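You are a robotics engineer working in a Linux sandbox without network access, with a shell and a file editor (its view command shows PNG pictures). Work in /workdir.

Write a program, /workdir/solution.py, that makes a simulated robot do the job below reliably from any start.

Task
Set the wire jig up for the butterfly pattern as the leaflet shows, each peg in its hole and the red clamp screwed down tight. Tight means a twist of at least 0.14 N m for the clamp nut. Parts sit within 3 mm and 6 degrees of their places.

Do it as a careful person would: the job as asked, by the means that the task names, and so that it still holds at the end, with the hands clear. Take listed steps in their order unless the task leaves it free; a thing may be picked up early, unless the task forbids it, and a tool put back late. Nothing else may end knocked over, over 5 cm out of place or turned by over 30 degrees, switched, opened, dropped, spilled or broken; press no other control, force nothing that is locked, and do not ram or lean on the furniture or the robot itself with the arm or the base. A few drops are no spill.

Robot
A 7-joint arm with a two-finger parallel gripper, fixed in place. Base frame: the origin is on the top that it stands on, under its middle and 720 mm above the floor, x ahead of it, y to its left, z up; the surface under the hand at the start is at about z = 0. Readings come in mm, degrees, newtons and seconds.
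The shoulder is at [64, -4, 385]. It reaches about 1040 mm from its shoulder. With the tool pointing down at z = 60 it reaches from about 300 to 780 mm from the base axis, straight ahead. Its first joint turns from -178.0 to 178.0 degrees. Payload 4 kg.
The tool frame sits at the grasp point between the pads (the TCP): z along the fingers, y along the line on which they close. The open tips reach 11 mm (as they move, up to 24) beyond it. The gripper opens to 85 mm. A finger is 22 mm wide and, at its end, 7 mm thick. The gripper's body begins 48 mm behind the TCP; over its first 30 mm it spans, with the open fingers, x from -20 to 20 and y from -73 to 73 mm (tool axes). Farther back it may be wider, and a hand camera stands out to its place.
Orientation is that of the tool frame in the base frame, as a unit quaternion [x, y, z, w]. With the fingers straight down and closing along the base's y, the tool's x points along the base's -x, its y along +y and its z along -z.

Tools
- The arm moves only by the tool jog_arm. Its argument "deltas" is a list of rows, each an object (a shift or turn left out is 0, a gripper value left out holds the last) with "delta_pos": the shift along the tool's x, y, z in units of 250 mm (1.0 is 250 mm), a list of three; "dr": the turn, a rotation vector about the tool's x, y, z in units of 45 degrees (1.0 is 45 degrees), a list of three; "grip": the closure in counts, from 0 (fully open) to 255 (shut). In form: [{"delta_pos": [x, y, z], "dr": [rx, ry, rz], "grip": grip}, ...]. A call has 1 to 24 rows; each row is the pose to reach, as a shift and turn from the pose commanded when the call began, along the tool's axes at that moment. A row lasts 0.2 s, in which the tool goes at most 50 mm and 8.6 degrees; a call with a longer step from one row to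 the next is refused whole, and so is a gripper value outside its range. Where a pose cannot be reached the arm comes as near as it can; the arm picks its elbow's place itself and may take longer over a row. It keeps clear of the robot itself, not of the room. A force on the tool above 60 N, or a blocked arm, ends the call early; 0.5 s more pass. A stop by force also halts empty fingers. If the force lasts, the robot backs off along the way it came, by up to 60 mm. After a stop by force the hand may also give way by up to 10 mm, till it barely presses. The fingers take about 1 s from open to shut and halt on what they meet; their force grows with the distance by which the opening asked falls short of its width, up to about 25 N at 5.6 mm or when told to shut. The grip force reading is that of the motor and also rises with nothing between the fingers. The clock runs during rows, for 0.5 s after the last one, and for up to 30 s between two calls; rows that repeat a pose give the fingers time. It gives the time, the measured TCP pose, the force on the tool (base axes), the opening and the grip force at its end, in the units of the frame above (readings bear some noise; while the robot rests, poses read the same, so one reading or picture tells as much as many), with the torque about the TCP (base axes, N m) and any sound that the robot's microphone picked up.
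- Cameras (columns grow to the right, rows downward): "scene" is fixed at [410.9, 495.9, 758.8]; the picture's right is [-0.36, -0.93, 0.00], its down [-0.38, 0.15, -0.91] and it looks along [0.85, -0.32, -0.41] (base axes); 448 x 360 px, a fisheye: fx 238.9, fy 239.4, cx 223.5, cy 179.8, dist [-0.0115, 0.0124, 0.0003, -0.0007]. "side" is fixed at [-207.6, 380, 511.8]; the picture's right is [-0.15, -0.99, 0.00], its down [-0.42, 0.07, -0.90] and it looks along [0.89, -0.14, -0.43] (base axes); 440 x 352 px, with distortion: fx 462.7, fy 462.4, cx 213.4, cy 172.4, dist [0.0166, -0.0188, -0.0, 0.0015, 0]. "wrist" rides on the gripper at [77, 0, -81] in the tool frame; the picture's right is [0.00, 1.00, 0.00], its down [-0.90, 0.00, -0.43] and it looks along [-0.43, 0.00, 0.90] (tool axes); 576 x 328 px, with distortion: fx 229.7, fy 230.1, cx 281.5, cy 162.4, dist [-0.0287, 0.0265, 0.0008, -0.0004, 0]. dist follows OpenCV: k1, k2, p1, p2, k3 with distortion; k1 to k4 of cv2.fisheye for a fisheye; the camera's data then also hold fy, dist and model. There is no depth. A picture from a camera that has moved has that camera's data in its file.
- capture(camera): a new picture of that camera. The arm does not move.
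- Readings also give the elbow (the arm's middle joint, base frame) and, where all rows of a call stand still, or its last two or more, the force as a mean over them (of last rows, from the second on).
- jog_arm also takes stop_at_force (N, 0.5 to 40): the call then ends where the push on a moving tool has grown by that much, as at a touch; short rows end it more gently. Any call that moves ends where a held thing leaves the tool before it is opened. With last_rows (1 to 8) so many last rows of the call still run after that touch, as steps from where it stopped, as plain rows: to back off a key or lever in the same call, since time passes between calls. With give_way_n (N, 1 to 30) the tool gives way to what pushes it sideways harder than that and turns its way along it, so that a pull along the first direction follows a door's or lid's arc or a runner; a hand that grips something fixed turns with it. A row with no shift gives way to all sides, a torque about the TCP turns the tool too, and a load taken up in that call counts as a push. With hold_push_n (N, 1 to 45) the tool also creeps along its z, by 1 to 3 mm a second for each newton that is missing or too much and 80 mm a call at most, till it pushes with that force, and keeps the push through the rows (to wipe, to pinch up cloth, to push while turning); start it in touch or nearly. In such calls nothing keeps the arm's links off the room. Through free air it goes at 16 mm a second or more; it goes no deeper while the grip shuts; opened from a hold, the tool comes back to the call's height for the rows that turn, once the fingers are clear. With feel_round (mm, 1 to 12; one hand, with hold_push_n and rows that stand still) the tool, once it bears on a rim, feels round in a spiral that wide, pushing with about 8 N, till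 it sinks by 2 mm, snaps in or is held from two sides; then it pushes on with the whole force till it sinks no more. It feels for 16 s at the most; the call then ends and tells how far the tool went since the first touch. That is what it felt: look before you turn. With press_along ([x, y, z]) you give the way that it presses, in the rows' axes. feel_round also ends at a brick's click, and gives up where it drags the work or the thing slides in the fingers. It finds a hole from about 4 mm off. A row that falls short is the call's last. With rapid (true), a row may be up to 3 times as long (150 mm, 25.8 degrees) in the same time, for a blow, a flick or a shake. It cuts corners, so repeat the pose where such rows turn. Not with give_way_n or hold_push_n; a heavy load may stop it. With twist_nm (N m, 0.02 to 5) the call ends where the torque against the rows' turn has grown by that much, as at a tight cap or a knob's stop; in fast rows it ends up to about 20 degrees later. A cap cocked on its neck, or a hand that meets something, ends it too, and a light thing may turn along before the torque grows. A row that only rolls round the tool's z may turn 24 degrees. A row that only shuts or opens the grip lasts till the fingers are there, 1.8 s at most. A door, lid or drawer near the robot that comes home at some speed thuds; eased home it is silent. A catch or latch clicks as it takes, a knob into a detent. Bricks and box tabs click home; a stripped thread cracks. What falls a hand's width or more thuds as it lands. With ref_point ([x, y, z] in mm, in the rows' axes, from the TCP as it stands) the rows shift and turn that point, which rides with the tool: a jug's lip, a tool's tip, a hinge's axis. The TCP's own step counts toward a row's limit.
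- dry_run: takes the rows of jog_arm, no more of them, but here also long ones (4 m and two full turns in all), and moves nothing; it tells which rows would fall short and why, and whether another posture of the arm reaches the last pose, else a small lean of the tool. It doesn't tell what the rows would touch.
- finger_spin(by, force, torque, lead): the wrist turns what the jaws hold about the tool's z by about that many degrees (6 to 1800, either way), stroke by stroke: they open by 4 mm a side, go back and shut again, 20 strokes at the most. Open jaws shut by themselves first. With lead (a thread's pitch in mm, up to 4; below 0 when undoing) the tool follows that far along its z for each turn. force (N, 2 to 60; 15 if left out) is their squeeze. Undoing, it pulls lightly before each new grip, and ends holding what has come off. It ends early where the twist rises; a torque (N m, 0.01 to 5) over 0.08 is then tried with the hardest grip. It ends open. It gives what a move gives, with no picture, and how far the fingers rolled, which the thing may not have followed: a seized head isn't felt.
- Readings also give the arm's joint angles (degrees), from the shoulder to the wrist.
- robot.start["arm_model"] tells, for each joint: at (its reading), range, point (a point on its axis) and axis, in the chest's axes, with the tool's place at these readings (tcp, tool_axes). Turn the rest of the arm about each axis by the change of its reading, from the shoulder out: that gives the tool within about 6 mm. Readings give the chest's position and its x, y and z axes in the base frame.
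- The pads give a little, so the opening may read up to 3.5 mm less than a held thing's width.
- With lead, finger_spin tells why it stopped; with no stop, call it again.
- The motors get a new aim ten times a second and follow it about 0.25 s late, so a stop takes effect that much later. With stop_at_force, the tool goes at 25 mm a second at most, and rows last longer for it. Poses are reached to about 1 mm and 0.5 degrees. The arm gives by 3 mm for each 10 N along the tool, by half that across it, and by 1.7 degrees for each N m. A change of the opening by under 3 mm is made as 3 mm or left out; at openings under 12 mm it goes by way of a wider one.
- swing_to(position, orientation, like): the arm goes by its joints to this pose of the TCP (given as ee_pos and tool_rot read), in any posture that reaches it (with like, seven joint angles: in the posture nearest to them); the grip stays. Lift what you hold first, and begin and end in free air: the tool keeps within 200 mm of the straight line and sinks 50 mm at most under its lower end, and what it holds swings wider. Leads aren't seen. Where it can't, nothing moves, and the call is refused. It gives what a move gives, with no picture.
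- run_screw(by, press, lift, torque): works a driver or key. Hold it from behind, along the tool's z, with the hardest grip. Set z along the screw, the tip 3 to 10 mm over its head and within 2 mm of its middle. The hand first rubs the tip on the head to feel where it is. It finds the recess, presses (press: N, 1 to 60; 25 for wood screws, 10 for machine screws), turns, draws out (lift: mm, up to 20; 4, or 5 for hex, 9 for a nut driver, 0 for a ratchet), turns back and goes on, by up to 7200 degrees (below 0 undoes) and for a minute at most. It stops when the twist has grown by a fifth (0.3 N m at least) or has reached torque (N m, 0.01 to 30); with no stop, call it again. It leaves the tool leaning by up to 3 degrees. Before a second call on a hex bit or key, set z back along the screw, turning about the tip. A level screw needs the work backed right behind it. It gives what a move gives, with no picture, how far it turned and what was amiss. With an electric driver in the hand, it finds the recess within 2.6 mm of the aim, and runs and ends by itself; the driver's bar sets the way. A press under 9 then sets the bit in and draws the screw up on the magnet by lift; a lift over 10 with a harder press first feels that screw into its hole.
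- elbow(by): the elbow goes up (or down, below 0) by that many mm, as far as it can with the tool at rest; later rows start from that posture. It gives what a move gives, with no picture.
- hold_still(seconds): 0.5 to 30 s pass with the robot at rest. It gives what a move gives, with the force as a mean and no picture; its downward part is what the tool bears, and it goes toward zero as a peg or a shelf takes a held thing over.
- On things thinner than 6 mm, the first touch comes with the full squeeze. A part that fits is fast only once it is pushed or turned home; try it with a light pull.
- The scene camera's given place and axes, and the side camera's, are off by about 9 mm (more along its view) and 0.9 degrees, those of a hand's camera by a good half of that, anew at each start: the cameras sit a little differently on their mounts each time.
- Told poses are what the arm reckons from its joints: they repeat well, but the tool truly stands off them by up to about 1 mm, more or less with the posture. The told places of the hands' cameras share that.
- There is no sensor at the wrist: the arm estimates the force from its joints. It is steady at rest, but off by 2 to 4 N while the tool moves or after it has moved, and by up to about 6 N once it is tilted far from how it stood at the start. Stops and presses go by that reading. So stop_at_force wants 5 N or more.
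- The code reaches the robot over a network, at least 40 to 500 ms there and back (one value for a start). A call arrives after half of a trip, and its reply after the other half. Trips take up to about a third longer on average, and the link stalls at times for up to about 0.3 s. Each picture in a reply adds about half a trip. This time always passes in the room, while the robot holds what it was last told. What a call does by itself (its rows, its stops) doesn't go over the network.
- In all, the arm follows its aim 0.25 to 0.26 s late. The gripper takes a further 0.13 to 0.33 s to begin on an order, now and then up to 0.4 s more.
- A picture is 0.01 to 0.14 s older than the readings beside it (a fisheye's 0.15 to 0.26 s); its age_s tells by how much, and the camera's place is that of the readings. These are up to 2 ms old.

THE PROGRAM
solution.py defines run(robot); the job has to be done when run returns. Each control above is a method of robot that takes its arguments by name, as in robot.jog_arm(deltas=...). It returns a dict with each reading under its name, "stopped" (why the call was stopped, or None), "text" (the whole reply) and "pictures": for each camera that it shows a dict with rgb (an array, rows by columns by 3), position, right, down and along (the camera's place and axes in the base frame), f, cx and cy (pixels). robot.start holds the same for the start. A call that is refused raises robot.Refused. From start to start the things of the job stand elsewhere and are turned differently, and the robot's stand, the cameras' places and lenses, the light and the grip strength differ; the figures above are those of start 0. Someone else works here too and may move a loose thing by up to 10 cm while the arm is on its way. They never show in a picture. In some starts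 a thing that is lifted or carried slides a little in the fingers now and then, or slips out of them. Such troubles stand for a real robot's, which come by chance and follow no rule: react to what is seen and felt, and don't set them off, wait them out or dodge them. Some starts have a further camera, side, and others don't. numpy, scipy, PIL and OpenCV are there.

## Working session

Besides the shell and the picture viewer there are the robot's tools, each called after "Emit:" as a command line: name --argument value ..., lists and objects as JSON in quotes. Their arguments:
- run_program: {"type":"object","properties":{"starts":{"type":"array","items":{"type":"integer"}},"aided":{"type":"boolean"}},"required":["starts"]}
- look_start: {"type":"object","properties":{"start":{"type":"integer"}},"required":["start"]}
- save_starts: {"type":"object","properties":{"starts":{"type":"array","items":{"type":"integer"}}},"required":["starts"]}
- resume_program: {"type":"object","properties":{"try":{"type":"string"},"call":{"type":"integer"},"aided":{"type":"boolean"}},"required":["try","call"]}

Start 0 reads:
clock: 0.0
ee_pos: [373.1, 396.1, 325.6]
tool_rot: [0.0, 1.0, 0.001, 0.0]
ft_force: [0.0, 0.0, 0.0]
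torque: [0.0, 0.0, 0.0]
grip_width: 85.0
gripper_force: 0.0
joint angles: [46.3, 30.5, -8.4, 80.9, 4.5, 68.7, 124.8]
elbow: [211.0, 150.1, 748.2]
chest position: [-0.0, -0.1, 384.7]
chest axes: [[1.0, 0.0, 0.0], [0.0, 1.0, 0.0], [0.0, 0.0, 1.0]]
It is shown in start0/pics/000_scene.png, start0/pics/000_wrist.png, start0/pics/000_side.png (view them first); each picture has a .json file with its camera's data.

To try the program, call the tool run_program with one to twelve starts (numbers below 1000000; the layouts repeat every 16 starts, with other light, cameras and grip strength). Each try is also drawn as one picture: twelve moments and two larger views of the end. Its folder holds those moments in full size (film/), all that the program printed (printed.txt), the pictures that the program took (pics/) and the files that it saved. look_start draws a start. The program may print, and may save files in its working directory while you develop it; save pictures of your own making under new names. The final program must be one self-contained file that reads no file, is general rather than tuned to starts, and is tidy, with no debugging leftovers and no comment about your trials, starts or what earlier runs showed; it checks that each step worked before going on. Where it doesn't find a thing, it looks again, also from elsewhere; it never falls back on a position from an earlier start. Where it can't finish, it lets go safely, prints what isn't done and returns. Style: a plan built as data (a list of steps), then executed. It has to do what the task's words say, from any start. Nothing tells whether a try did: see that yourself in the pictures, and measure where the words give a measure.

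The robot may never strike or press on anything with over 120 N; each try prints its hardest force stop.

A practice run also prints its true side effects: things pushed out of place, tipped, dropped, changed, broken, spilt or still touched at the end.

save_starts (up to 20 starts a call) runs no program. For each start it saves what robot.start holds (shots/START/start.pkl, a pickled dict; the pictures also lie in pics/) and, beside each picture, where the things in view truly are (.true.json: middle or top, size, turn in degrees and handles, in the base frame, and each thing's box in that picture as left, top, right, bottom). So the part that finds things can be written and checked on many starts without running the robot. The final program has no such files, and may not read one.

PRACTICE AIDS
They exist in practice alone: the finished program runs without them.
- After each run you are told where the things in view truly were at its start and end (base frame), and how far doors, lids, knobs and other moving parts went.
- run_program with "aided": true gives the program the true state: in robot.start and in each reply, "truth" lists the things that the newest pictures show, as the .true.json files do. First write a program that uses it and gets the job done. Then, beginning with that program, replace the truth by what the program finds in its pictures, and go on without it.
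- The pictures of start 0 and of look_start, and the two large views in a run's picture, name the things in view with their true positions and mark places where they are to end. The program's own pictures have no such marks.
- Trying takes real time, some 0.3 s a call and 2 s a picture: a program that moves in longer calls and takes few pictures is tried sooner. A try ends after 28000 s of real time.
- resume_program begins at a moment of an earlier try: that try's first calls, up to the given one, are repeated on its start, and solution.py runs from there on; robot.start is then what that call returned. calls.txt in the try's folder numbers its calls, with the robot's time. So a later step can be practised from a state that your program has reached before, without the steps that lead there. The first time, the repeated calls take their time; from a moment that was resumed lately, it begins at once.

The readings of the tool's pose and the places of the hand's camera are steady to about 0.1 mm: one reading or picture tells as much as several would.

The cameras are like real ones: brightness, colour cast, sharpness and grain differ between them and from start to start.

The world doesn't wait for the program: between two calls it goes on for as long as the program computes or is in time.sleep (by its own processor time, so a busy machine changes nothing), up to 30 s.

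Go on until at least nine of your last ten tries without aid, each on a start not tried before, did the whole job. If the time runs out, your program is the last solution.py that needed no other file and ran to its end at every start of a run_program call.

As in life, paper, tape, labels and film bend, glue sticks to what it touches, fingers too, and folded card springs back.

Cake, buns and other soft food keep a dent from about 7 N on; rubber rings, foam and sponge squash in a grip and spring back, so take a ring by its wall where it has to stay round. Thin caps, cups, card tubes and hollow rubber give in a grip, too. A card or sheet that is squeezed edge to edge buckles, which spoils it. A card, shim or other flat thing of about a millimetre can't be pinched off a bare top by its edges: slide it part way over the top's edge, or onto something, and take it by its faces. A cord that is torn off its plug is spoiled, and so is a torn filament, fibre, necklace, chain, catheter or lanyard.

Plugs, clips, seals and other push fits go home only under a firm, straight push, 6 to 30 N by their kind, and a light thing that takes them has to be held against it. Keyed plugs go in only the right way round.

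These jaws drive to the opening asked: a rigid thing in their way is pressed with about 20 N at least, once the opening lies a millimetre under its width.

```bash
cd /workdir; ls -laR . | head -50; cat start0/pics/*.json; nproc; free -g; python3 -c "import cv2, scipy, numpy; print(cv2.__version__, scipy.__version__, numpy.__version__)"
```

```text
.:
total 16
drwxr-xr-x  4 agent agent 4096 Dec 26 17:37 .
drwxr-xr-x 22 root  root  4096 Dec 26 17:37 ..
drwxr-xr-x  2 agent agent 4096 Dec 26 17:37 pics
drwxr-xr-x  3 agent agent 4096 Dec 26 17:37 start0

./pics:
total 8
drwxr-xr-x 2 agent agent 4096 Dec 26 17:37 .
drwxr-xr-x 4 agent agent 4096 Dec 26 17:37 ..

./start0:
total 12
drwxr-xr-x 3 agent agent 4096 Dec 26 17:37 .
drwxr-xr-x 4 agent agent 4096 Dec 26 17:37 ..
drwxr-xr-x 2 agent agent 4096 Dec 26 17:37 pics

./start0/pics:
total 772
drwxr-xr-x 2 agent agent   4096 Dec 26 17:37 .
drwxr-xr-x 3 agent agent   4096 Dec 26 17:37 ..
-rw-r--r-- 1 agent agent    272 Jan  1  1970 000_scene.json
-rw-r--r-- 1 agent agent 183324 Jan  1  1970 000_scene.png
-rw-r--r-- 1 agent agent    271 Jan  1  1970 000_side.json
-rw-r--r-- 1 agent agent 276814 Jan  1  1970 000_side.png
-rw-r--r-- 1 agent agent    268 Jan  1  1970 000_wrist.json
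-rw-r--r-- 1 agent agent 304034 Jan  1  1970 000_wrist.png
{"position": [410.9, 495.9, 758.8], "right": [-0.3551, -0.9348, 0.0], "down": [-0.3848, 0.1462, -0.9113], "along": [0.8519, -0.3236, -0.4117], "f": 238.9, "cx": 223.5, "cy": 179.8, "fy": 239.4, "dist": [-0.0115, 0.0124, 0.0003, -0.0007], "model": "fisheye", "age_s": 0.23}{"position": [-207.6, 380.0, 511.8], "right": [-0.1537, -0.9881, 0.0], "down": [-0.4246, 0.066, -0.903], "along": [0.8922, -0.1388, -0.4297], "f": 462.7, "cx": 213.4, "cy": 172.4, "fy": 462.4, "dist": [0.0166, -0.0188, -0.0, 0.0015, 0], "model": "radial", "age_s": 0.115}{"position": [296.6, 396.1, 407.4], "right": [-0.0, 1.0, 0.0016], "down": [0.9027, -0.0007, 0.4303], "along": [0.4303, 0.0015, -0.9027], "f": 229.7, "cx": 281.5, "cy": 162.4, "fy": 230.1, "dist": [-0.0287, 0.0265, 0.0008, -0.0004, 0], "model": "radial", "age_s": 0.12}2
               total        used        free      shared  buff/cache   available
Mem:               3           0           3           0           0           3
Swap:              0           0           0
4.12.0 1.16.1 2.3.5
```

View /workdir/start0/pics/000_scene.png

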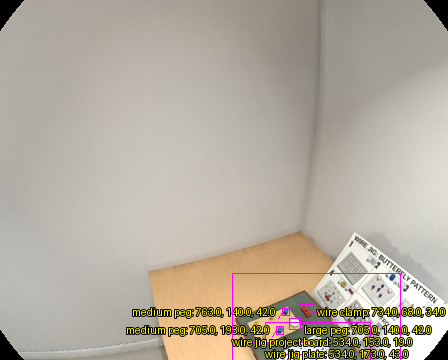

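View /workdir/start0/pics/000_wrist.png

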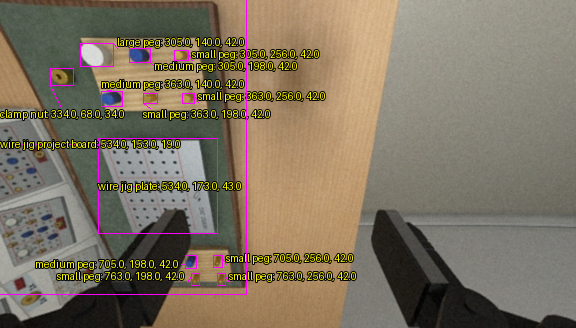

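View /workdir/start0/pics/000_side.png

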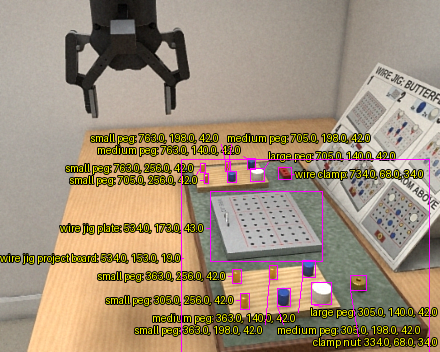

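Emit:
save_starts --starts '[0,1,2,3,4,5,6,7,8,9,10,11,12,13,14,15]'

```text
shots/0: start.pkl, pics/000_scene.true.json, pics/000_wrist.true.json, pics/000_side.true.json
shots/1: start.pkl, pics/000_scene.true.json, pics/000_wrist.true.json, pics/000_side.true.json
shots/2: start.pkl, pics/000_scene.true.json, pics/000_wrist.true.json, pics/000_side.true.json
shots/3: start.pkl, pics/000_scene.true.json, pics/000_wrist.true.json, pics/000_side.true.json
shots/4: start.pkl, pics/000_scene.true.json, pics/000_wrist.true.json, pics/000_side.true.json
shots/5: start.pkl, pics/000_scene.true.json, pics/000_wrist.true.json, pics/000_side.true.json
shots/6: start.pkl, pics/000_scene.true.json, pics/000_wrist.true.json, pics/000_side.true.json
shots/7: start.pkl, pics/000_scene.true.json, pics/000_wrist.true.json, pics/000_side.true.json
shots/8: start.pkl, pics/000_scene.true.json, pics/000_wrist.true.json, pics/000_side.true.json
shots/9: start.pkl, pics/000_scene.true.json, pics/000_wrist.true.json, pics/000_side.true.json
shots/10: start.pkl, pics/000_scene.true.json, pics/000_wrist.true.json, pics/000_side.true.json
shots/11: start.pkl, pics/000_scene.true.json, pics/000_wrist.true.json, pics/000_side.true.json
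shots/12: start.pkl, pics/000_scene.true.json, pics/000_wrist.true.json, pics/000_side.true.json
shots/13: start.pkl, pics/000_scene.true.json, pics/000_wrist.true.json, pics/000_side.true.json
shots/14: start.pkl, pics/000_scene.true.json, pics/000_wrist.true.json, pics/000_side.true.json
shots/15: start.pkl, pics/000_scene.true.json, pics/000_wrist.true.json, pics/000_side.true.json
```

Emit:
look_start --start 1

```text
clock: 0.0
ee_pos: [535.3, -95.2, 352.3]
tool_rot: [0.0, 1.0, 0.0, 0.0]
ft_force: [0.0, 0.0, 0.0]
torque: [0.0, 0.0, 0.0]
grip_width: 85.1
gripper_force: 0.0
joint angles: [17.8, 31.3, 48.2, 83.5, -23.6, 75.7, -147.9]
elbow: [274.1, 60.9, 742.1]
chest position: [0.1, 0.1, 384.8]
chest axes: [[1.0, 0.0, 0.0], [0.0, 1.0, 0.0], [0.0, 0.0, 1.0]]
pictures: runs/002_start1/pics/000_scene.png, runs/002_start1/pics/000_wrist.png, runs/002_start1/pics/000_side.png
```

```bash
cd /workdir; ls shots/0/pics; cat shots/0/pics/*.true.json; python3 -c "
import pickle
d=pickle.load(open('shots/0/start.pkl','rb'))
for k,v in d.items():
    if k=='pictures':
        for c,p in v.items(): print(c,{kk:(vv if kk!='rgb' else vv.shape) for kk,vv in p.items()})
    else: print(k,v)
"
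```

```text
000_scene.json
000_scene.png
000_scene.true.json
000_side.json
000_side.png
000_side.true.json
000_wrist.json
000_wrist.png
000_wrist.true.json
{"time_s": 0.0, "things": [{"name": "large peg", "centre": [705.0, 140.0, 42.0], "size": [28.0, 28.0, 32.0], "yaw": -180.0, "tilt": 0, "foot_top_z": [26.0, 58.0], "box": [289, 318, 300, 329]}, {"name": "large peg", "centre": [305.0, 140.0, 42.0], "size": [28.0, 28.0, 32.0], "yaw": -180.0, "tilt": 0, "foot_top_z": [26.0, 58.0]}, {"name": "medium peg", "centre": [763.0, 140.0, 42.0], "size": [18.0, 18.0, 32.0], "yaw": -180.0, "tilt": 0, "foot_top_z": [26.0, 58.0], "box": [282, 308, 289, 315]}, {"name": "medium peg", "centre": [363.0, 140.0, 42.0], "size": [18.0, 18.0, 32.0], "yaw": -180.0, "tilt": 0, "foot_top_z": [26.0, 58.0]}, {"name": "medium peg", "centre": [705.0, 198.0, 42.0], "size": [18.0, 18.0, 32.0], "yaw": -180.0, "tilt": 0, "foot_top_z": [26.0, 58.0], "box": [276, 326, 283, 334]}, {"name": "medium peg", "centre": [305.0, 198.0, 42.0], "size": [18.0, 18.0, 32.0], "yaw": -180.0, "tilt": 0, "foot_top_z": [26.0, 58.0]}, {"name": "small peg", "centre": [763.0, 198.0, 42.0], "size": [12.0, 12.0, 32.0], "yaw": 180.0, "tilt": 0, "foot_top_z": [26.0, 58.0]}, {"name": "small peg", "centre": [363.0, 198.0, 42.0], "size": [12.0, 12.0, 32.0], "yaw": 180.0, "tilt": 0, "foot_top_z": [26.0, 58.0]}, {"name": "small peg", "centre": [705.0, 256.0, 42.0], "size": [12.0, 12.0, 32.0], "yaw": 180.0, "tilt": 0, "foot_top_z": [26.0, 58.0]}, {"name": "small peg", "centre": [305.0, 256.0, 42.0], "size": [12.0, 12.0, 32.0], "yaw": 180.0, "tilt": 0, "foot_top_z": [26.0, 58.0]}, {"name": "small peg", "centre": [763.0, 256.0, 42.0], "size": [12.0, 12.0, 32.0], "yaw": 180.0, "tilt": 0, "foot_top_z": [26.0, 58.0]}, {"name": "small peg", "centre":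 [363.0, 256.0, 42.0], "size": [12.0, 12.0, 32.0], "yaw": 180.0, "tilt": 0, "foot_top_z": [26.0, 58.0]}, {"name": "wire clamp", "centre": [734.0, 68.0, 34.0], "size": [48.0, 18.0, 10.0], "yaw": 180.0, "tilt": 0, "foot_top_z": [29.0, 39.0], "box": [299, 304, 313, 319]}, {"name": "clamp nut", "centre": [334.0, 68.0, 34.0], "size": [22.0, 22.0, 12.0], "yaw": 180.0, "tilt": 0, "foot_top_z": [28.0, 40.0]}, {"name": "wire jig plate", "centre": [534.0, 173.0, 43.0], "size": [200.0, 168.0, 37.0], "yaw": 180.0, "tilt": 0, "foot_top_z": [24.0, 61.0], "box": [265, 322, 370, 409]}, {"name": "wire jig project board", "centre": [534.0, 153.0, 19.0], "size": [590.0, 300.0, 38.0], "yaw": 180.0, "tilt": 0, "foot_top_z": [0.0, 38.0], "box": [232, 273, 400, 418]}]}{"time_s": 0.0, "things": [{"name": "large peg", "centre": [705.0, 140.0, 42.0], "size": [28.0, 28.0, 32.0], "yaw": -180.0, "tilt": 0, "foot_top_z": [26.0, 58.0], "box": [250, 168, 264, 181]}, {"name": "large peg", "centre": [305.0, 140.0, 42.0], "size": [28.0, 28.0, 32.0], "yaw": -180.0, "tilt": 0, "foot_top_z": [26.0, 58.0], "box": [311, 282, 331, 304]}, {"name": "medium peg", "centre": [763.0, 140.0, 42.0], "size": [18.0, 18.0, 32.0], "yaw": -180.0, "tilt": 0, "foot_top_z": [26.0, 58.0], "box": [247, 158, 255, 169]}, {"name": "medium peg", "centre": [363.0, 140.0, 42.0], "size": [18.0, 18.0, 32.0], "yaw": -180.0, "tilt": 0, "foot_top_z": [26.0, 58.0], "box": [302, 260, 315, 277]}, {"name": "medium peg", "centre": [705.0, 198.0, 42.0], "size": [18.0, 18.0, 32.0], "yaw": -180.0, "tilt": 0, "foot_top_z": [26.0, 58.0], "box": [227, 171, 236, 182]}, {"name": "medium peg", "centre": [305.0, 198.0, 42.0], "size": [18.0, 18.0, 32.0], "yaw": -180.0, "tilt": 0, "foot_top_z": [26.0, 58.0], "box": [277, 288, 290, 306]}, {"name": "small peg",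 "centre": [763.0, 198.0, 42.0], "size": [12.0, 12.0, 32.0], "yaw": 180.0, "tilt": 0, "foot_top_z": [26.0, 58.0], "box": [225, 161, 230, 171]}, {"name": "small peg", "centre": [363.0, 198.0, 42.0], "size": [12.0, 12.0, 32.0], "yaw": 180.0, "tilt": 0, "foot_top_z": [26.0, 58.0], "box": [269, 265, 277, 279]}, {"name": "small peg", "centre": [705.0, 256.0, 42.0], "size": [12.0, 12.0, 32.0], "yaw": 180.0, "tilt": 0, "foot_top_z": [26.0, 58.0], "box": [204, 173, 208, 183]}, {"name": "small peg", "centre": [305.0, 256.0, 42.0], "size": [12.0, 12.0, 32.0], "yaw": 180.0, "tilt": 0, "foot_top_z": [26.0, 58.0], "box": [240, 293, 249, 309]}, {"name": "small peg", "centre": [763.0, 256.0, 42.0], "size": [12.0, 12.0, 32.0], "yaw": 180.0, "tilt": 0, "foot_top_z": [26.0, 58.0], "box": [200, 163, 205, 172]}, {"name": "small peg", "centre": [363.0, 256.0, 42.0], "size": [12.0, 12.0, 32.0], "yaw": 180.0, "tilt": 0, "foot_top_z": [26.0, 58.0], "box": [232, 269, 241, 283]}, {"name": "wire clamp", "centre": [734.0, 68.0, 34.0], "size": [48.0, 18.0, 10.0], "yaw": 180.0, "tilt": 0, "foot_top_z": [29.0, 39.0], "box": [278, 167, 291, 179]}, {"name": "clamp nut", "centre": [334.0, 68.0, 34.0], "size": [22.0, 22.0, 12.0], "yaw": 180.0, "tilt": 0, "foot_top_z": [28.0, 40.0], "box": [350, 275, 366, 290]}, {"name": "wire jig plate", "centre": [534.0, 173.0, 43.0], "size": [200.0, 168.0, 37.0], "yaw": 180.0, "tilt": 0, "foot_top_z": [24.0, 61.0], "box": [210, 191, 322, 261]}, {"name": "wire jig project board", "centre": [534.0, 153.0, 19.0], "size": [590.0, 300.0, 38.0], "yaw": 180.0, "tilt": 0, "foot_top_z": [0.0, 38.0], "box": [181, 159, 429, 354]}]}{"time_s": 0.0, "things": [{"name": "large peg", "centre": [705.0, 140.0, 42.0], "size": [28.0, 28.0, 32.0], "yaw": -180.0, "tilt": 0, "foot_top_z": [26.0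, 58.0]}, {"name": "large peg", "centre": [305.0, 140.0, 42.0], "size": [28.0, 28.0, 32.0], "yaw": -180.0, "tilt": 0, "foot_top_z": [26.0, 58.0], "box": [80, 43, 113, 66]}, {"name": "medium peg", "centre": [763.0, 140.0, 42.0], "size": [18.0, 18.0, 32.0], "yaw": -180.0, "tilt": 0, "foot_top_z": [26.0, 58.0]}, {"name": "medium peg", "centre": [363.0, 140.0, 42.0], "size": [18.0, 18.0, 32.0], "yaw": -180.0, "tilt": 0, "foot_top_z": [26.0, 58.0], "box": [101, 91, 122, 106]}, {"name": "medium peg", "centre": [705.0, 198.0, 42.0], "size": [18.0, 18.0, 32.0], "yaw": -180.0, "tilt": 0, "foot_top_z": [26.0, 58.0], "box": [185, 255, 196, 268]}, {"name": "medium peg", "centre": [305.0, 198.0, 42.0], "size": [18.0, 18.0, 32.0], "yaw": -180.0, "tilt": 0, "foot_top_z": [26.0, 58.0], "box": [129, 48, 150, 62]}, {"name": "small peg", "centre": [763.0, 198.0, 42.0], "size": [12.0, 12.0, 32.0], "yaw": 180.0, "tilt": 0, "foot_top_z": [26.0, 58.0], "box": [191, 273, 199, 285]}, {"name": "small peg", "centre": [363.0, 198.0, 42.0], "size": [12.0, 12.0, 32.0], "yaw": 180.0, "tilt": 0, "foot_top_z": [26.0, 58.0], "box": [143, 93, 157, 103]}, {"name": "small peg", "centre": [705.0, 256.0, 42.0], "size": [12.0, 12.0, 32.0], "yaw": 180.0, "tilt": 0, "foot_top_z": [26.0, 58.0], "box": [213, 255, 222, 267]}, {"name": "small peg", "centre": [305.0, 256.0, 42.0], "size": [12.0, 12.0, 32.0], "yaw": 180.0, "tilt": 0, "foot_top_z": [26.0, 58.0], "box": [174, 50, 188, 60]}, {"name": "small peg", "centre": [763.0, 256.0, 42.0], "size": [12.0, 12.0, 32.0], "yaw": 180.0, "tilt": 0, "foot_top_z": [26.0, 58.0], "box": [217, 273, 225, 285]}, {"name": "small peg", "centre": [363.0, 256.0, 42.0], "size": [12.0, 12.0, 32.0], "yaw": 180.0, "tilt": 0, "foot_top_z": [26.0, 58.0], "box": [182, 93, 194, 103]}, {"name":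 "wire clamp", "centre": [734.0, 68.0, 34.0], "size": [48.0, 18.0, 10.0], "yaw": 180.0, "tilt": 0, "foot_top_z": [29.0, 39.0]}, {"name": "clamp nut", "centre": [334.0, 68.0, 34.0], "size": [22.0, 22.0, 12.0], "yaw": 180.0, "tilt": 0, "foot_top_z": [28.0, 40.0], "box": [50, 68, 73, 85]}, {"name": "wire jig plate", "centre": [534.0, 173.0, 43.0], "size": [200.0, 168.0, 37.0], "yaw": 180.0, "tilt": 0, "foot_top_z": [24.0, 61.0], "box": [98, 138, 217, 233]}, {"name": "wire jig project board", "centre": [534.0, 153.0, 19.0], "size": [590.0, 300.0, 38.0], "yaw": 180.0, "tilt": 0, "foot_top_z": [0.0, 38.0], "box": [-21, -9, 246, 294]}]}stopped None
text clock: 0.0
ee_pos: [373.1, 396.1, 325.6]
tool_rot: [0.0, 1.0, 0.001, 0.0]
ft_force: [0.0, 0.0, 0.0]
torque: [0.0, 0.0, 0.0]
grip_width: 85.0
gripper_force: 0.0
joint angles: [46.3, 30.5, -8.4, 80.9, 4.5, 68.7, 124.8]
elbow: [211.0, 150.1, 748.2]
chest position: [-0.0, -0.1, 384.7]
chest axes: [[1.0, 0.0, 0.0], [0.0, 1.0, 0.0], [0.0, 0.0, 1.0]]
clock 0.0
ee_pos [373.1, 396.1, 325.6]
tool_rot [0.0, 1.0, 0.001, 0.0]
ft_force [0.0, 0.0, 0.0]
torque [0.0, 0.0, 0.0]
grip_width 85.0
gripper_force 0.0
joint angles [46.3, 30.5, -8.4, 80.9, 4.5, 68.7, 124.8]
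elbow [211.0, 150.1, 748.2]
chest position [-0.0, -0.1, 384.7]
chest axes [[1.0, 0.0, 0.0], [0.0, 1.0, 0.0], [0.0, 0.0, 1.0]]
scene {'position': array([410.9, 495.9, 758.8]), 'right': array([-0.3551, -0.9348,  0.    ]), 'down': array([-0.3848,  0.1462, -0.9113]), 'along': array([ 0.8519, -0.3236, -0.4117]), 'f': 238.9, 'cx': 223.5, 'cy': 179.8, 'fy': 239.4, 'dist': array([-0.0115,  0.0124,  0.0003, -0.0007]), 'model': 'fisheye', 'age_s': 0.23, 'rgb': (360, 448, 3)}
wrist {'position': array([296.6, 396.1, 407.4]), 'right': array([-0.    ,  1.    ,  0.0016]), 'down': array([ 9.027e-01, -7.000e-04,  4.303e-01]), 'along': array([ 0.4303,  0.0015, -0.9027]), 'f': 229.7, 'cx': 281.5, 'cy': 162.4, 'fy': 230.1, 'dist': array([-0.0287,  0.0265,  0.0008, -0.0004,  0.    ]), 'model': 'radial', 'age_s': 0.12, 'rgb': (328, 576, 3)}
side {'position': array([-207.6,  380. ,  511.8]), 'right': array([-0.1537, -0.9881,  0.    ]), 'down': array([-0.4246,  0.066 , -0.903 ]), 'along': array([ 0.8922, -0.1388, -0.4297]), 'f': 462.7, 'cx': 213.4, 'cy': 172.4, 'fy': 462.4, 'dist': array([ 0.0166, -0.0188, -0.    ,  0.0015,  0.    ]), 'model': 'radial', 'age_s': 0.115, 'rgb': (352, 440, 3)}
arm_model {'at': [46.33, 30.52, -8.42, 80.92, 4.51, 68.74, 124.8], 'range': [[-175.0, 175.0], [-126.0, 126.0], [-175.0, 175.0], [2.0, 145.0], [-175.0, 175.0], [-117.0, 117.0], [-175.0, 175.0]], 'point': [[60.0, 0.0, -128.3], [63.9, -3.7, 0.0], [142.3, 69.2, 181.3], [210.9, 150.2, 363.0], [316.6, 313.8, 288.4], [372.8, 395.0, 250.2], [372.8, 395.6, 82.8]], 'axis': [[0.0, 0.0, 1.0], [-0.7233, 0.6905, 0.0], [-0.3507, -0.3673, -0.8615], [-0.8026, 0.5918, 0.0744], [-0.5318, -0.7665, 0.3602], [-0.8214, 0.5703, 0.001], [-0.0007, -0.0026, 1.0]], 'slides': [False, False, False, False, False, False, False], 'tcp': [372.9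, 396.0, -59.3], 'tool_axes': [[-1.0, -0.0005, -0.0007], [-0.0005, 1.0, 0.0026], [0.0007, 0.0026, -1.0]]}
```

```bash
cd /workdir; mkdir -p view; python3 -c "
import pickle, numpy as np, cv2
for part in range(2):
  rows=[]
  for s in range(part*8,part*8+8):
    d=pickle.load(open(f'shots/{s}/start.pkl','rb'))
    ims=[]
    for c in ['scene','wrist','side']:
        if c in d['pictures']:
            im=d['pictures'][c]['rgb'][:,:,::-1]
            im=cv2.resize(im,(int(im.shape[1]*240/im.shape[0]),240))
        else: im=np.zeros((240,300,3),np.uint8)
        ims.append(im)
    r=np.hstack(ims); r=np.pad(r,((0,0),(0,1050-r.shape[1]),(0,0)))
    r=np.ascontiguousarray(r); cv2.putText(r,str(s),(5,20),0,0.8,(0,0,255),2)
    rows.append(r)
    print(s,d['ee_pos'],d['tool_rot'],{c:(p['rgb'].shape,p['f'],np.round(p['position'])) for c,p in d['pictures'].items()})
  cv2.imwrite(f'view/all{part}.png',np.hstack([np.vstack(rows[:4]),np.vstack(rows[4:])]))
"
```

```text
0 [373.1, 396.1, 325.6] [0.0, 1.0, 0.001, 0.0] {'scene': ((360, 448, 3), 238.9, array([411., 496., 759.])), 'wrist': ((328, 576, 3), 229.7, array([297., 396., 407.])), 'side': ((352, 440, 3), 462.7, array([-208.,  380.,  512.]))}
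1 [535.3, -95.2, 352.3] [0.0, 1.0, 0.0, 0.0] {'scene': ((360, 448, 3), 238.9, array([228., 498., 754.])), 'wrist': ((328, 576, 3), 229.7, array([458., -95., 434.])), 'side': ((352, 440, 3), 478.0, array([-52., 786., 447.]))}
2 [554.1, -120.5, 272.1] [0.0, 1.0, 0.0, 0.0] {'scene': ((360, 448, 3), 238.9, array([ 50., 643., 753.])), 'wrist': ((328, 576, 3), 229.7, array([ 477., -120.,  354.])), 'side': ((352, 440, 3), 462.2, array([-278.,  484.,  504.]))}
3 [469.0, 274.5, 372.9] [0.0, 1.0, 0.0, 0.0] {'scene': ((360, 448, 3), 238.9, array([ 49., 490., 596.])), 'wrist': ((328, 576, 3), 229.7, array([393., 274., 455.])), 'side': ((352, 440, 3), 478.0, array([-461.,  803.,  674.]))}
4 [421.5, 198.7, 338.3] [0.0, 1.0, 0.0, 0.0] {'scene': ((360, 448, 3), 238.9, array([230., 492., 603.])), 'wrist': ((328, 576, 3), 229.7, array([344., 200., 420.])), 'side': ((352, 440, 3), 448.0, array([-164.,  459.,  528.]))}
5 [543.6, -13.2, 325.1] [0.0, 1.0, 0.002, 0.001] {'scene': ((360, 448, 3), 238.9, array([ 49., 639., 758.])), 'wrist': ((328, 576, 3), 229.7, array([466., -14., 407.])), 'side': ((352, 440, 3), 478.0, array([-123.,  722.,  376.]))}
6 [504.2, -61.3, 294.1] [-0.003, 1.0, 0.0, -0.002] {'scene': ((360, 448, 3), 238.9, array([229., 491., 604.])), 'wrist': ((328, 576, 3), 229.7, array([428., -63., 376.])), 'side': ((352, 440, 3), 478.0, array([-380.,  917.,  394.]))}
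7 [464.7, 191.6, 364.2] [-0.002, 1.0, 0.001, 0.001] {'scene': ((360, 448, 3), 238.9, array([ 56., 497., 753.])), 'wrist': ((328, 576, 3), 229.7, array([387., 191., 446.])), 'side': ((352, 440, 3), 478.0, array([-132.,  597.,  378.]))}
8 [340.1, -159.3, 361.9] [0.0, 1.0, 0.001, -0.001] {'scene': ((360, 448, 3), 238.9, array([ 60., 642., 760.])), 'wrist': ((328, 576, 3), 229.7, array([ 263., -159.,  444.])), 'side': ((352, 440, 3), 364.2, array([-253.,  444.,  399.]))}
9 [543.9, 115.1, 290.0] [0.001, 1.0, 0.0, 0.001] {'scene': ((360, 448, 3), 238.9, array([397., 499., 592.])), 'wrist': ((328, 576, 3), 229.7, array([468., 115., 372.])), 'side': ((352, 440, 3), 478.0, array([-132.,  637.,  408.]))}
10 [243.3, 359.0, 352.1] [0.0, 1.0, 0.0, 0.0] {'scene': ((360, 448, 3), 238.9, array([ 50., 639., 758.])), 'wrist': ((328, 576, 3), 229.7, array([167., 359., 434.])), 'side': ((352, 440, 3), 478.0, array([-407.,  772.,  649.]))}
11 [343.1, -155.3, 348.5] [0.0, 1.0, 0.0, 0.0] {'scene': ((360, 448, 3), 238.9, array([216., 645., 753.])), 'wrist': ((328, 576, 3), 229.7, array([ 266., -156.,  430.])), 'side': ((352, 440, 3), 478.0, array([-401.,  890.,  451.]))}
12 [497.0, 303.2, 325.3] [0.0, 1.0, 0.0, 0.0] {'scene': ((360, 448, 3), 238.9, array([227., 649., 593.])), 'wrist': ((328, 576, 3), 229.7, array([420., 304., 407.])), 'side': ((352, 440, 3), 478.0, array([-68., 751., 344.]))}
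13 [502.7, 205.7, 352.6] [0.0, 1.0, -0.001, 0.0] {'scene': ((360, 448, 3), 238.9, array([394., 490., 759.])), 'wrist': ((328, 576, 3), 229.7, array([426., 205., 435.])), 'side': ((352, 440, 3), 463.5, array([-217.,  488.,  335.]))}
14 [437.8, 322.3, 303.5] [0.0, 1.0, 0.0, 0.0] {'scene': ((360, 448, 3), 238.9, array([407., 650., 753.])), 'wrist': ((328, 576, 3), 229.7, array([360., 322., 386.])), 'side': ((352, 440, 3), 478.0, array([-73., 723., 408.]))}
15 [480.9, 249.3, 281.0] [0.0, 1.0, 0.0, 0.0] {'scene': ((360, 448, 3), 238.9, array([ 60., 503., 597.])), 'wrist': ((328, 576, 3), 229.7, array([404., 250., 363.])), 'side': ((352, 440, 3), 478.0, array([-86., 702., 418.]))}
```

View /workdir/view/all0.png

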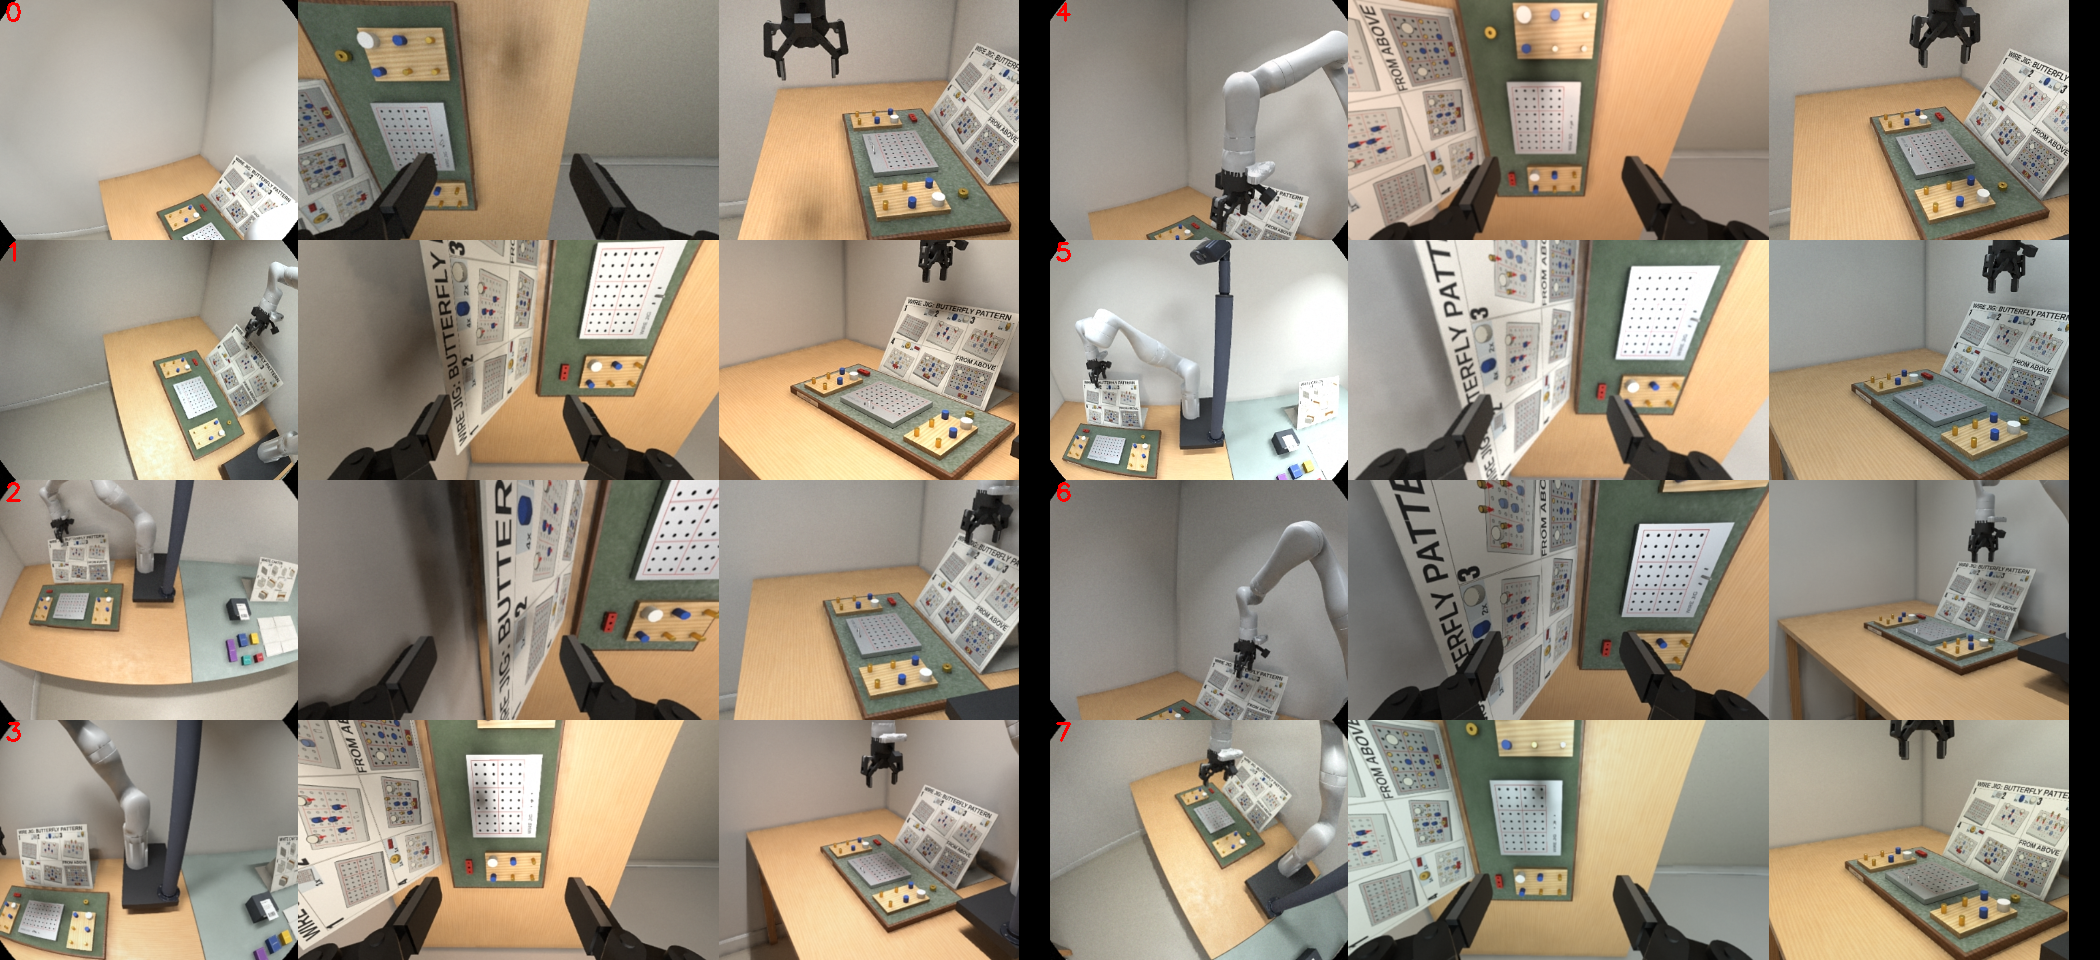

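View /workdir/view/all1.png

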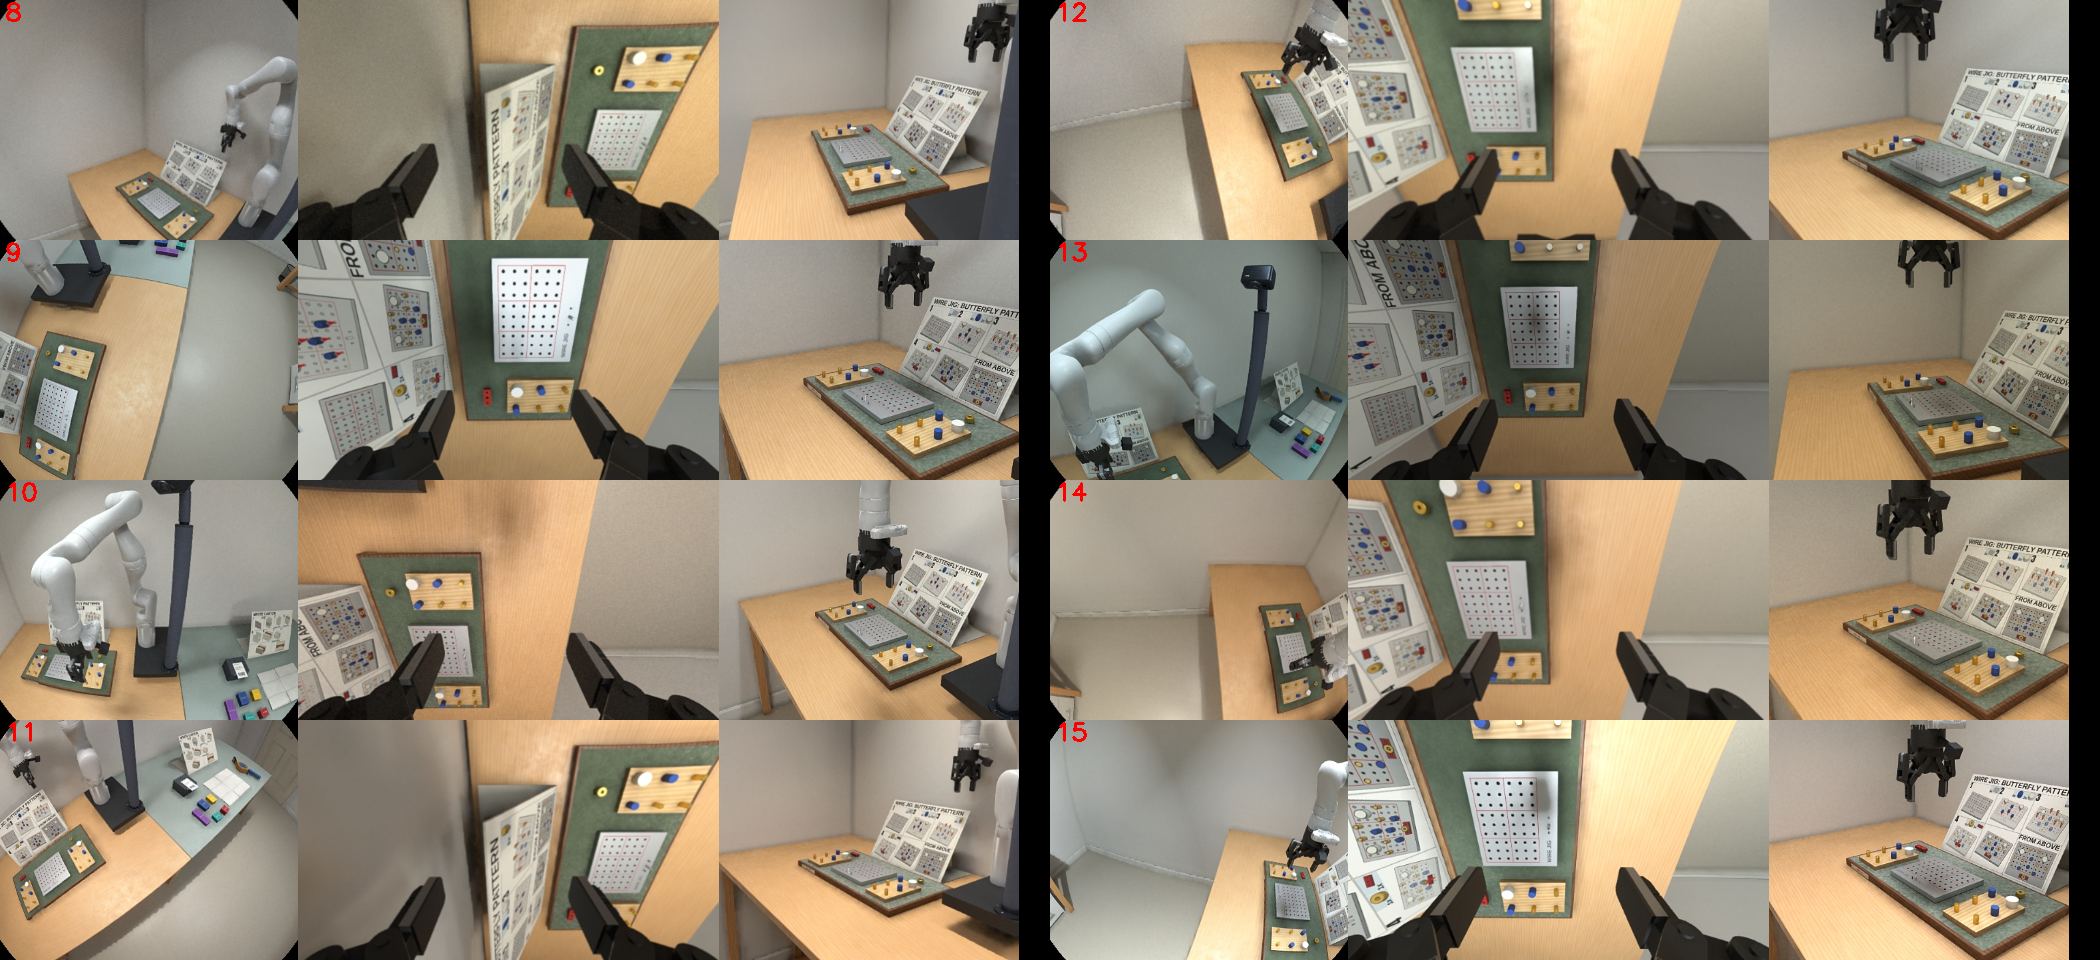

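```bash
cd /workdir; python3 -c "
import json,numpy as np
for s in range(16):
    t=json.load(open(f'shots/{s}/pics/000_side.true.json'))['things']
    P=[x for x in t if x['name']=='wire jig plate'][0]
    B=[x for x in t if 'board' in x['name']][0]
    a=np.radians(P['yaw']); R=np.array([[np.cos(a),np.sin(a)],[-np.sin(a),np.cos(a)]])
    print(s,'plate',P['centre'],P['yaw'],P['size'],'board',B['centre'],B['yaw'],B['size'], len(t), [k for k in t[0].keys()] if s==0 else '')
    print('   ',' '.join(x['name'].split()[0][0]+x['name'].split()[1][0]+str(np.round(R@(np.array(x['centre'][:2])-P['centre'][:2])).astype(int).tolist()).replace(' ','') for x in t[:-2]), [x['yaw'] for x in t[-4:-2]])
"
```

```text
0 plate [534.0, 173.0, 43.0] 180.0 [200.0, 168.0, 37.0] board [534.0, 153.0, 19.0] 180.0 [590.0, 300.0, 38.0] 16 ['name', 'centre', 'size', 'yaw', 'tilt', 'foot_top_z', 'box']
    lp[-171,33] lp[229,33] mp[-229,33] mp[171,33] mp[-171,-25] mp[229,-25] sp[-229,-25] sp[171,-25] sp[-171,-83] sp[229,-83] sp[-229,-83] sp[171,-83] wc[-200,105] cn[200,105] [180.0, 180.0]Traceback (most recent call last):
  File "<string>", line 6, in <module>
    B=[x for x in t if 'board' in x['name']][0]
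      ~~~~~~~~~~~~~~~~~~~~~~~~~~~~~~~~~~~~~~^^^
IndexError: list index out of range
```

```bash
cd /workdir; python3 -c "
import json,numpy as np,glob
for s in range(16):
    t={}
    for f in sorted(glob.glob(f'shots/{s}/pics/*.true.json')):
        for x in json.load(open(f))['things']: t[(x['name'],tuple(x['centre']))]=x
    t=list(t.values())
    P=[x for x in t if x['name']=='wire jig plate'][0]
    a=np.radians(P['yaw']); R=np.array([[np.cos(a),np.sin(a)],[-np.sin(a),np.cos(a)]])
    print(s,'plate',P['centre'],P['yaw'],P['size'], len(t))
    print('   ',' '.join(x['name'].split()[0][0]+x['name'].split()[-1][0]+str(np.round(R@(np.array(x['centre'][:2])-P['centre'][:2])).astype(int).tolist()).replace(' ','') for x in t if 'jig' not in x['name']), [(x['name'],x['yaw']) for x in t if 'peg' not in x['name']])
"
```

```text
0 plate [534.0, 173.0, 43.0] 180.0 [200.0, 168.0, 37.0] 16
    lp[-171,33] lp[229,33] mp[-229,33] mp[171,33] mp[-171,-25] mp[229,-25] sp[-229,-25] sp[171,-25] sp[-171,-83] sp[229,-83] sp[-229,-83] sp[171,-83] wc[-200,105] cn[200,105] [('wire clamp', 180.0), ('clamp nut', 180.0), ('wire jig plate', 180.0), ('wire jig project board', 180.0)]
1 plate [484.0, 173.0, 43.0] 180.0 [200.0, 168.0, 37.0] 16
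    lp[-171,33] lp[229,33] mp[-229,33] mp[171,33] mp[-171,-25] mp[229,-25] sp[-229,-25] sp[171,-25] sp[-171,-83] sp[229,-83] sp[-229,-83] sp[171,-83] wc[-200,105] cn[200,105] [('wire clamp', 180.0), ('clamp nut', 180.0), ('wire jig leaflet', 179.0), ('wire jig plate', 180.0)]Traceback (most recent call last):
  File "<string>", line 8, in <module>
    P=[x for x in t if x['name']=='wire jig plate'][0]
      ~~~~~~~~~~~~~~~~~~~~~~~~~~~~~~~~~~~~~~~~~~~~~^^^
IndexError: list index out of range
```

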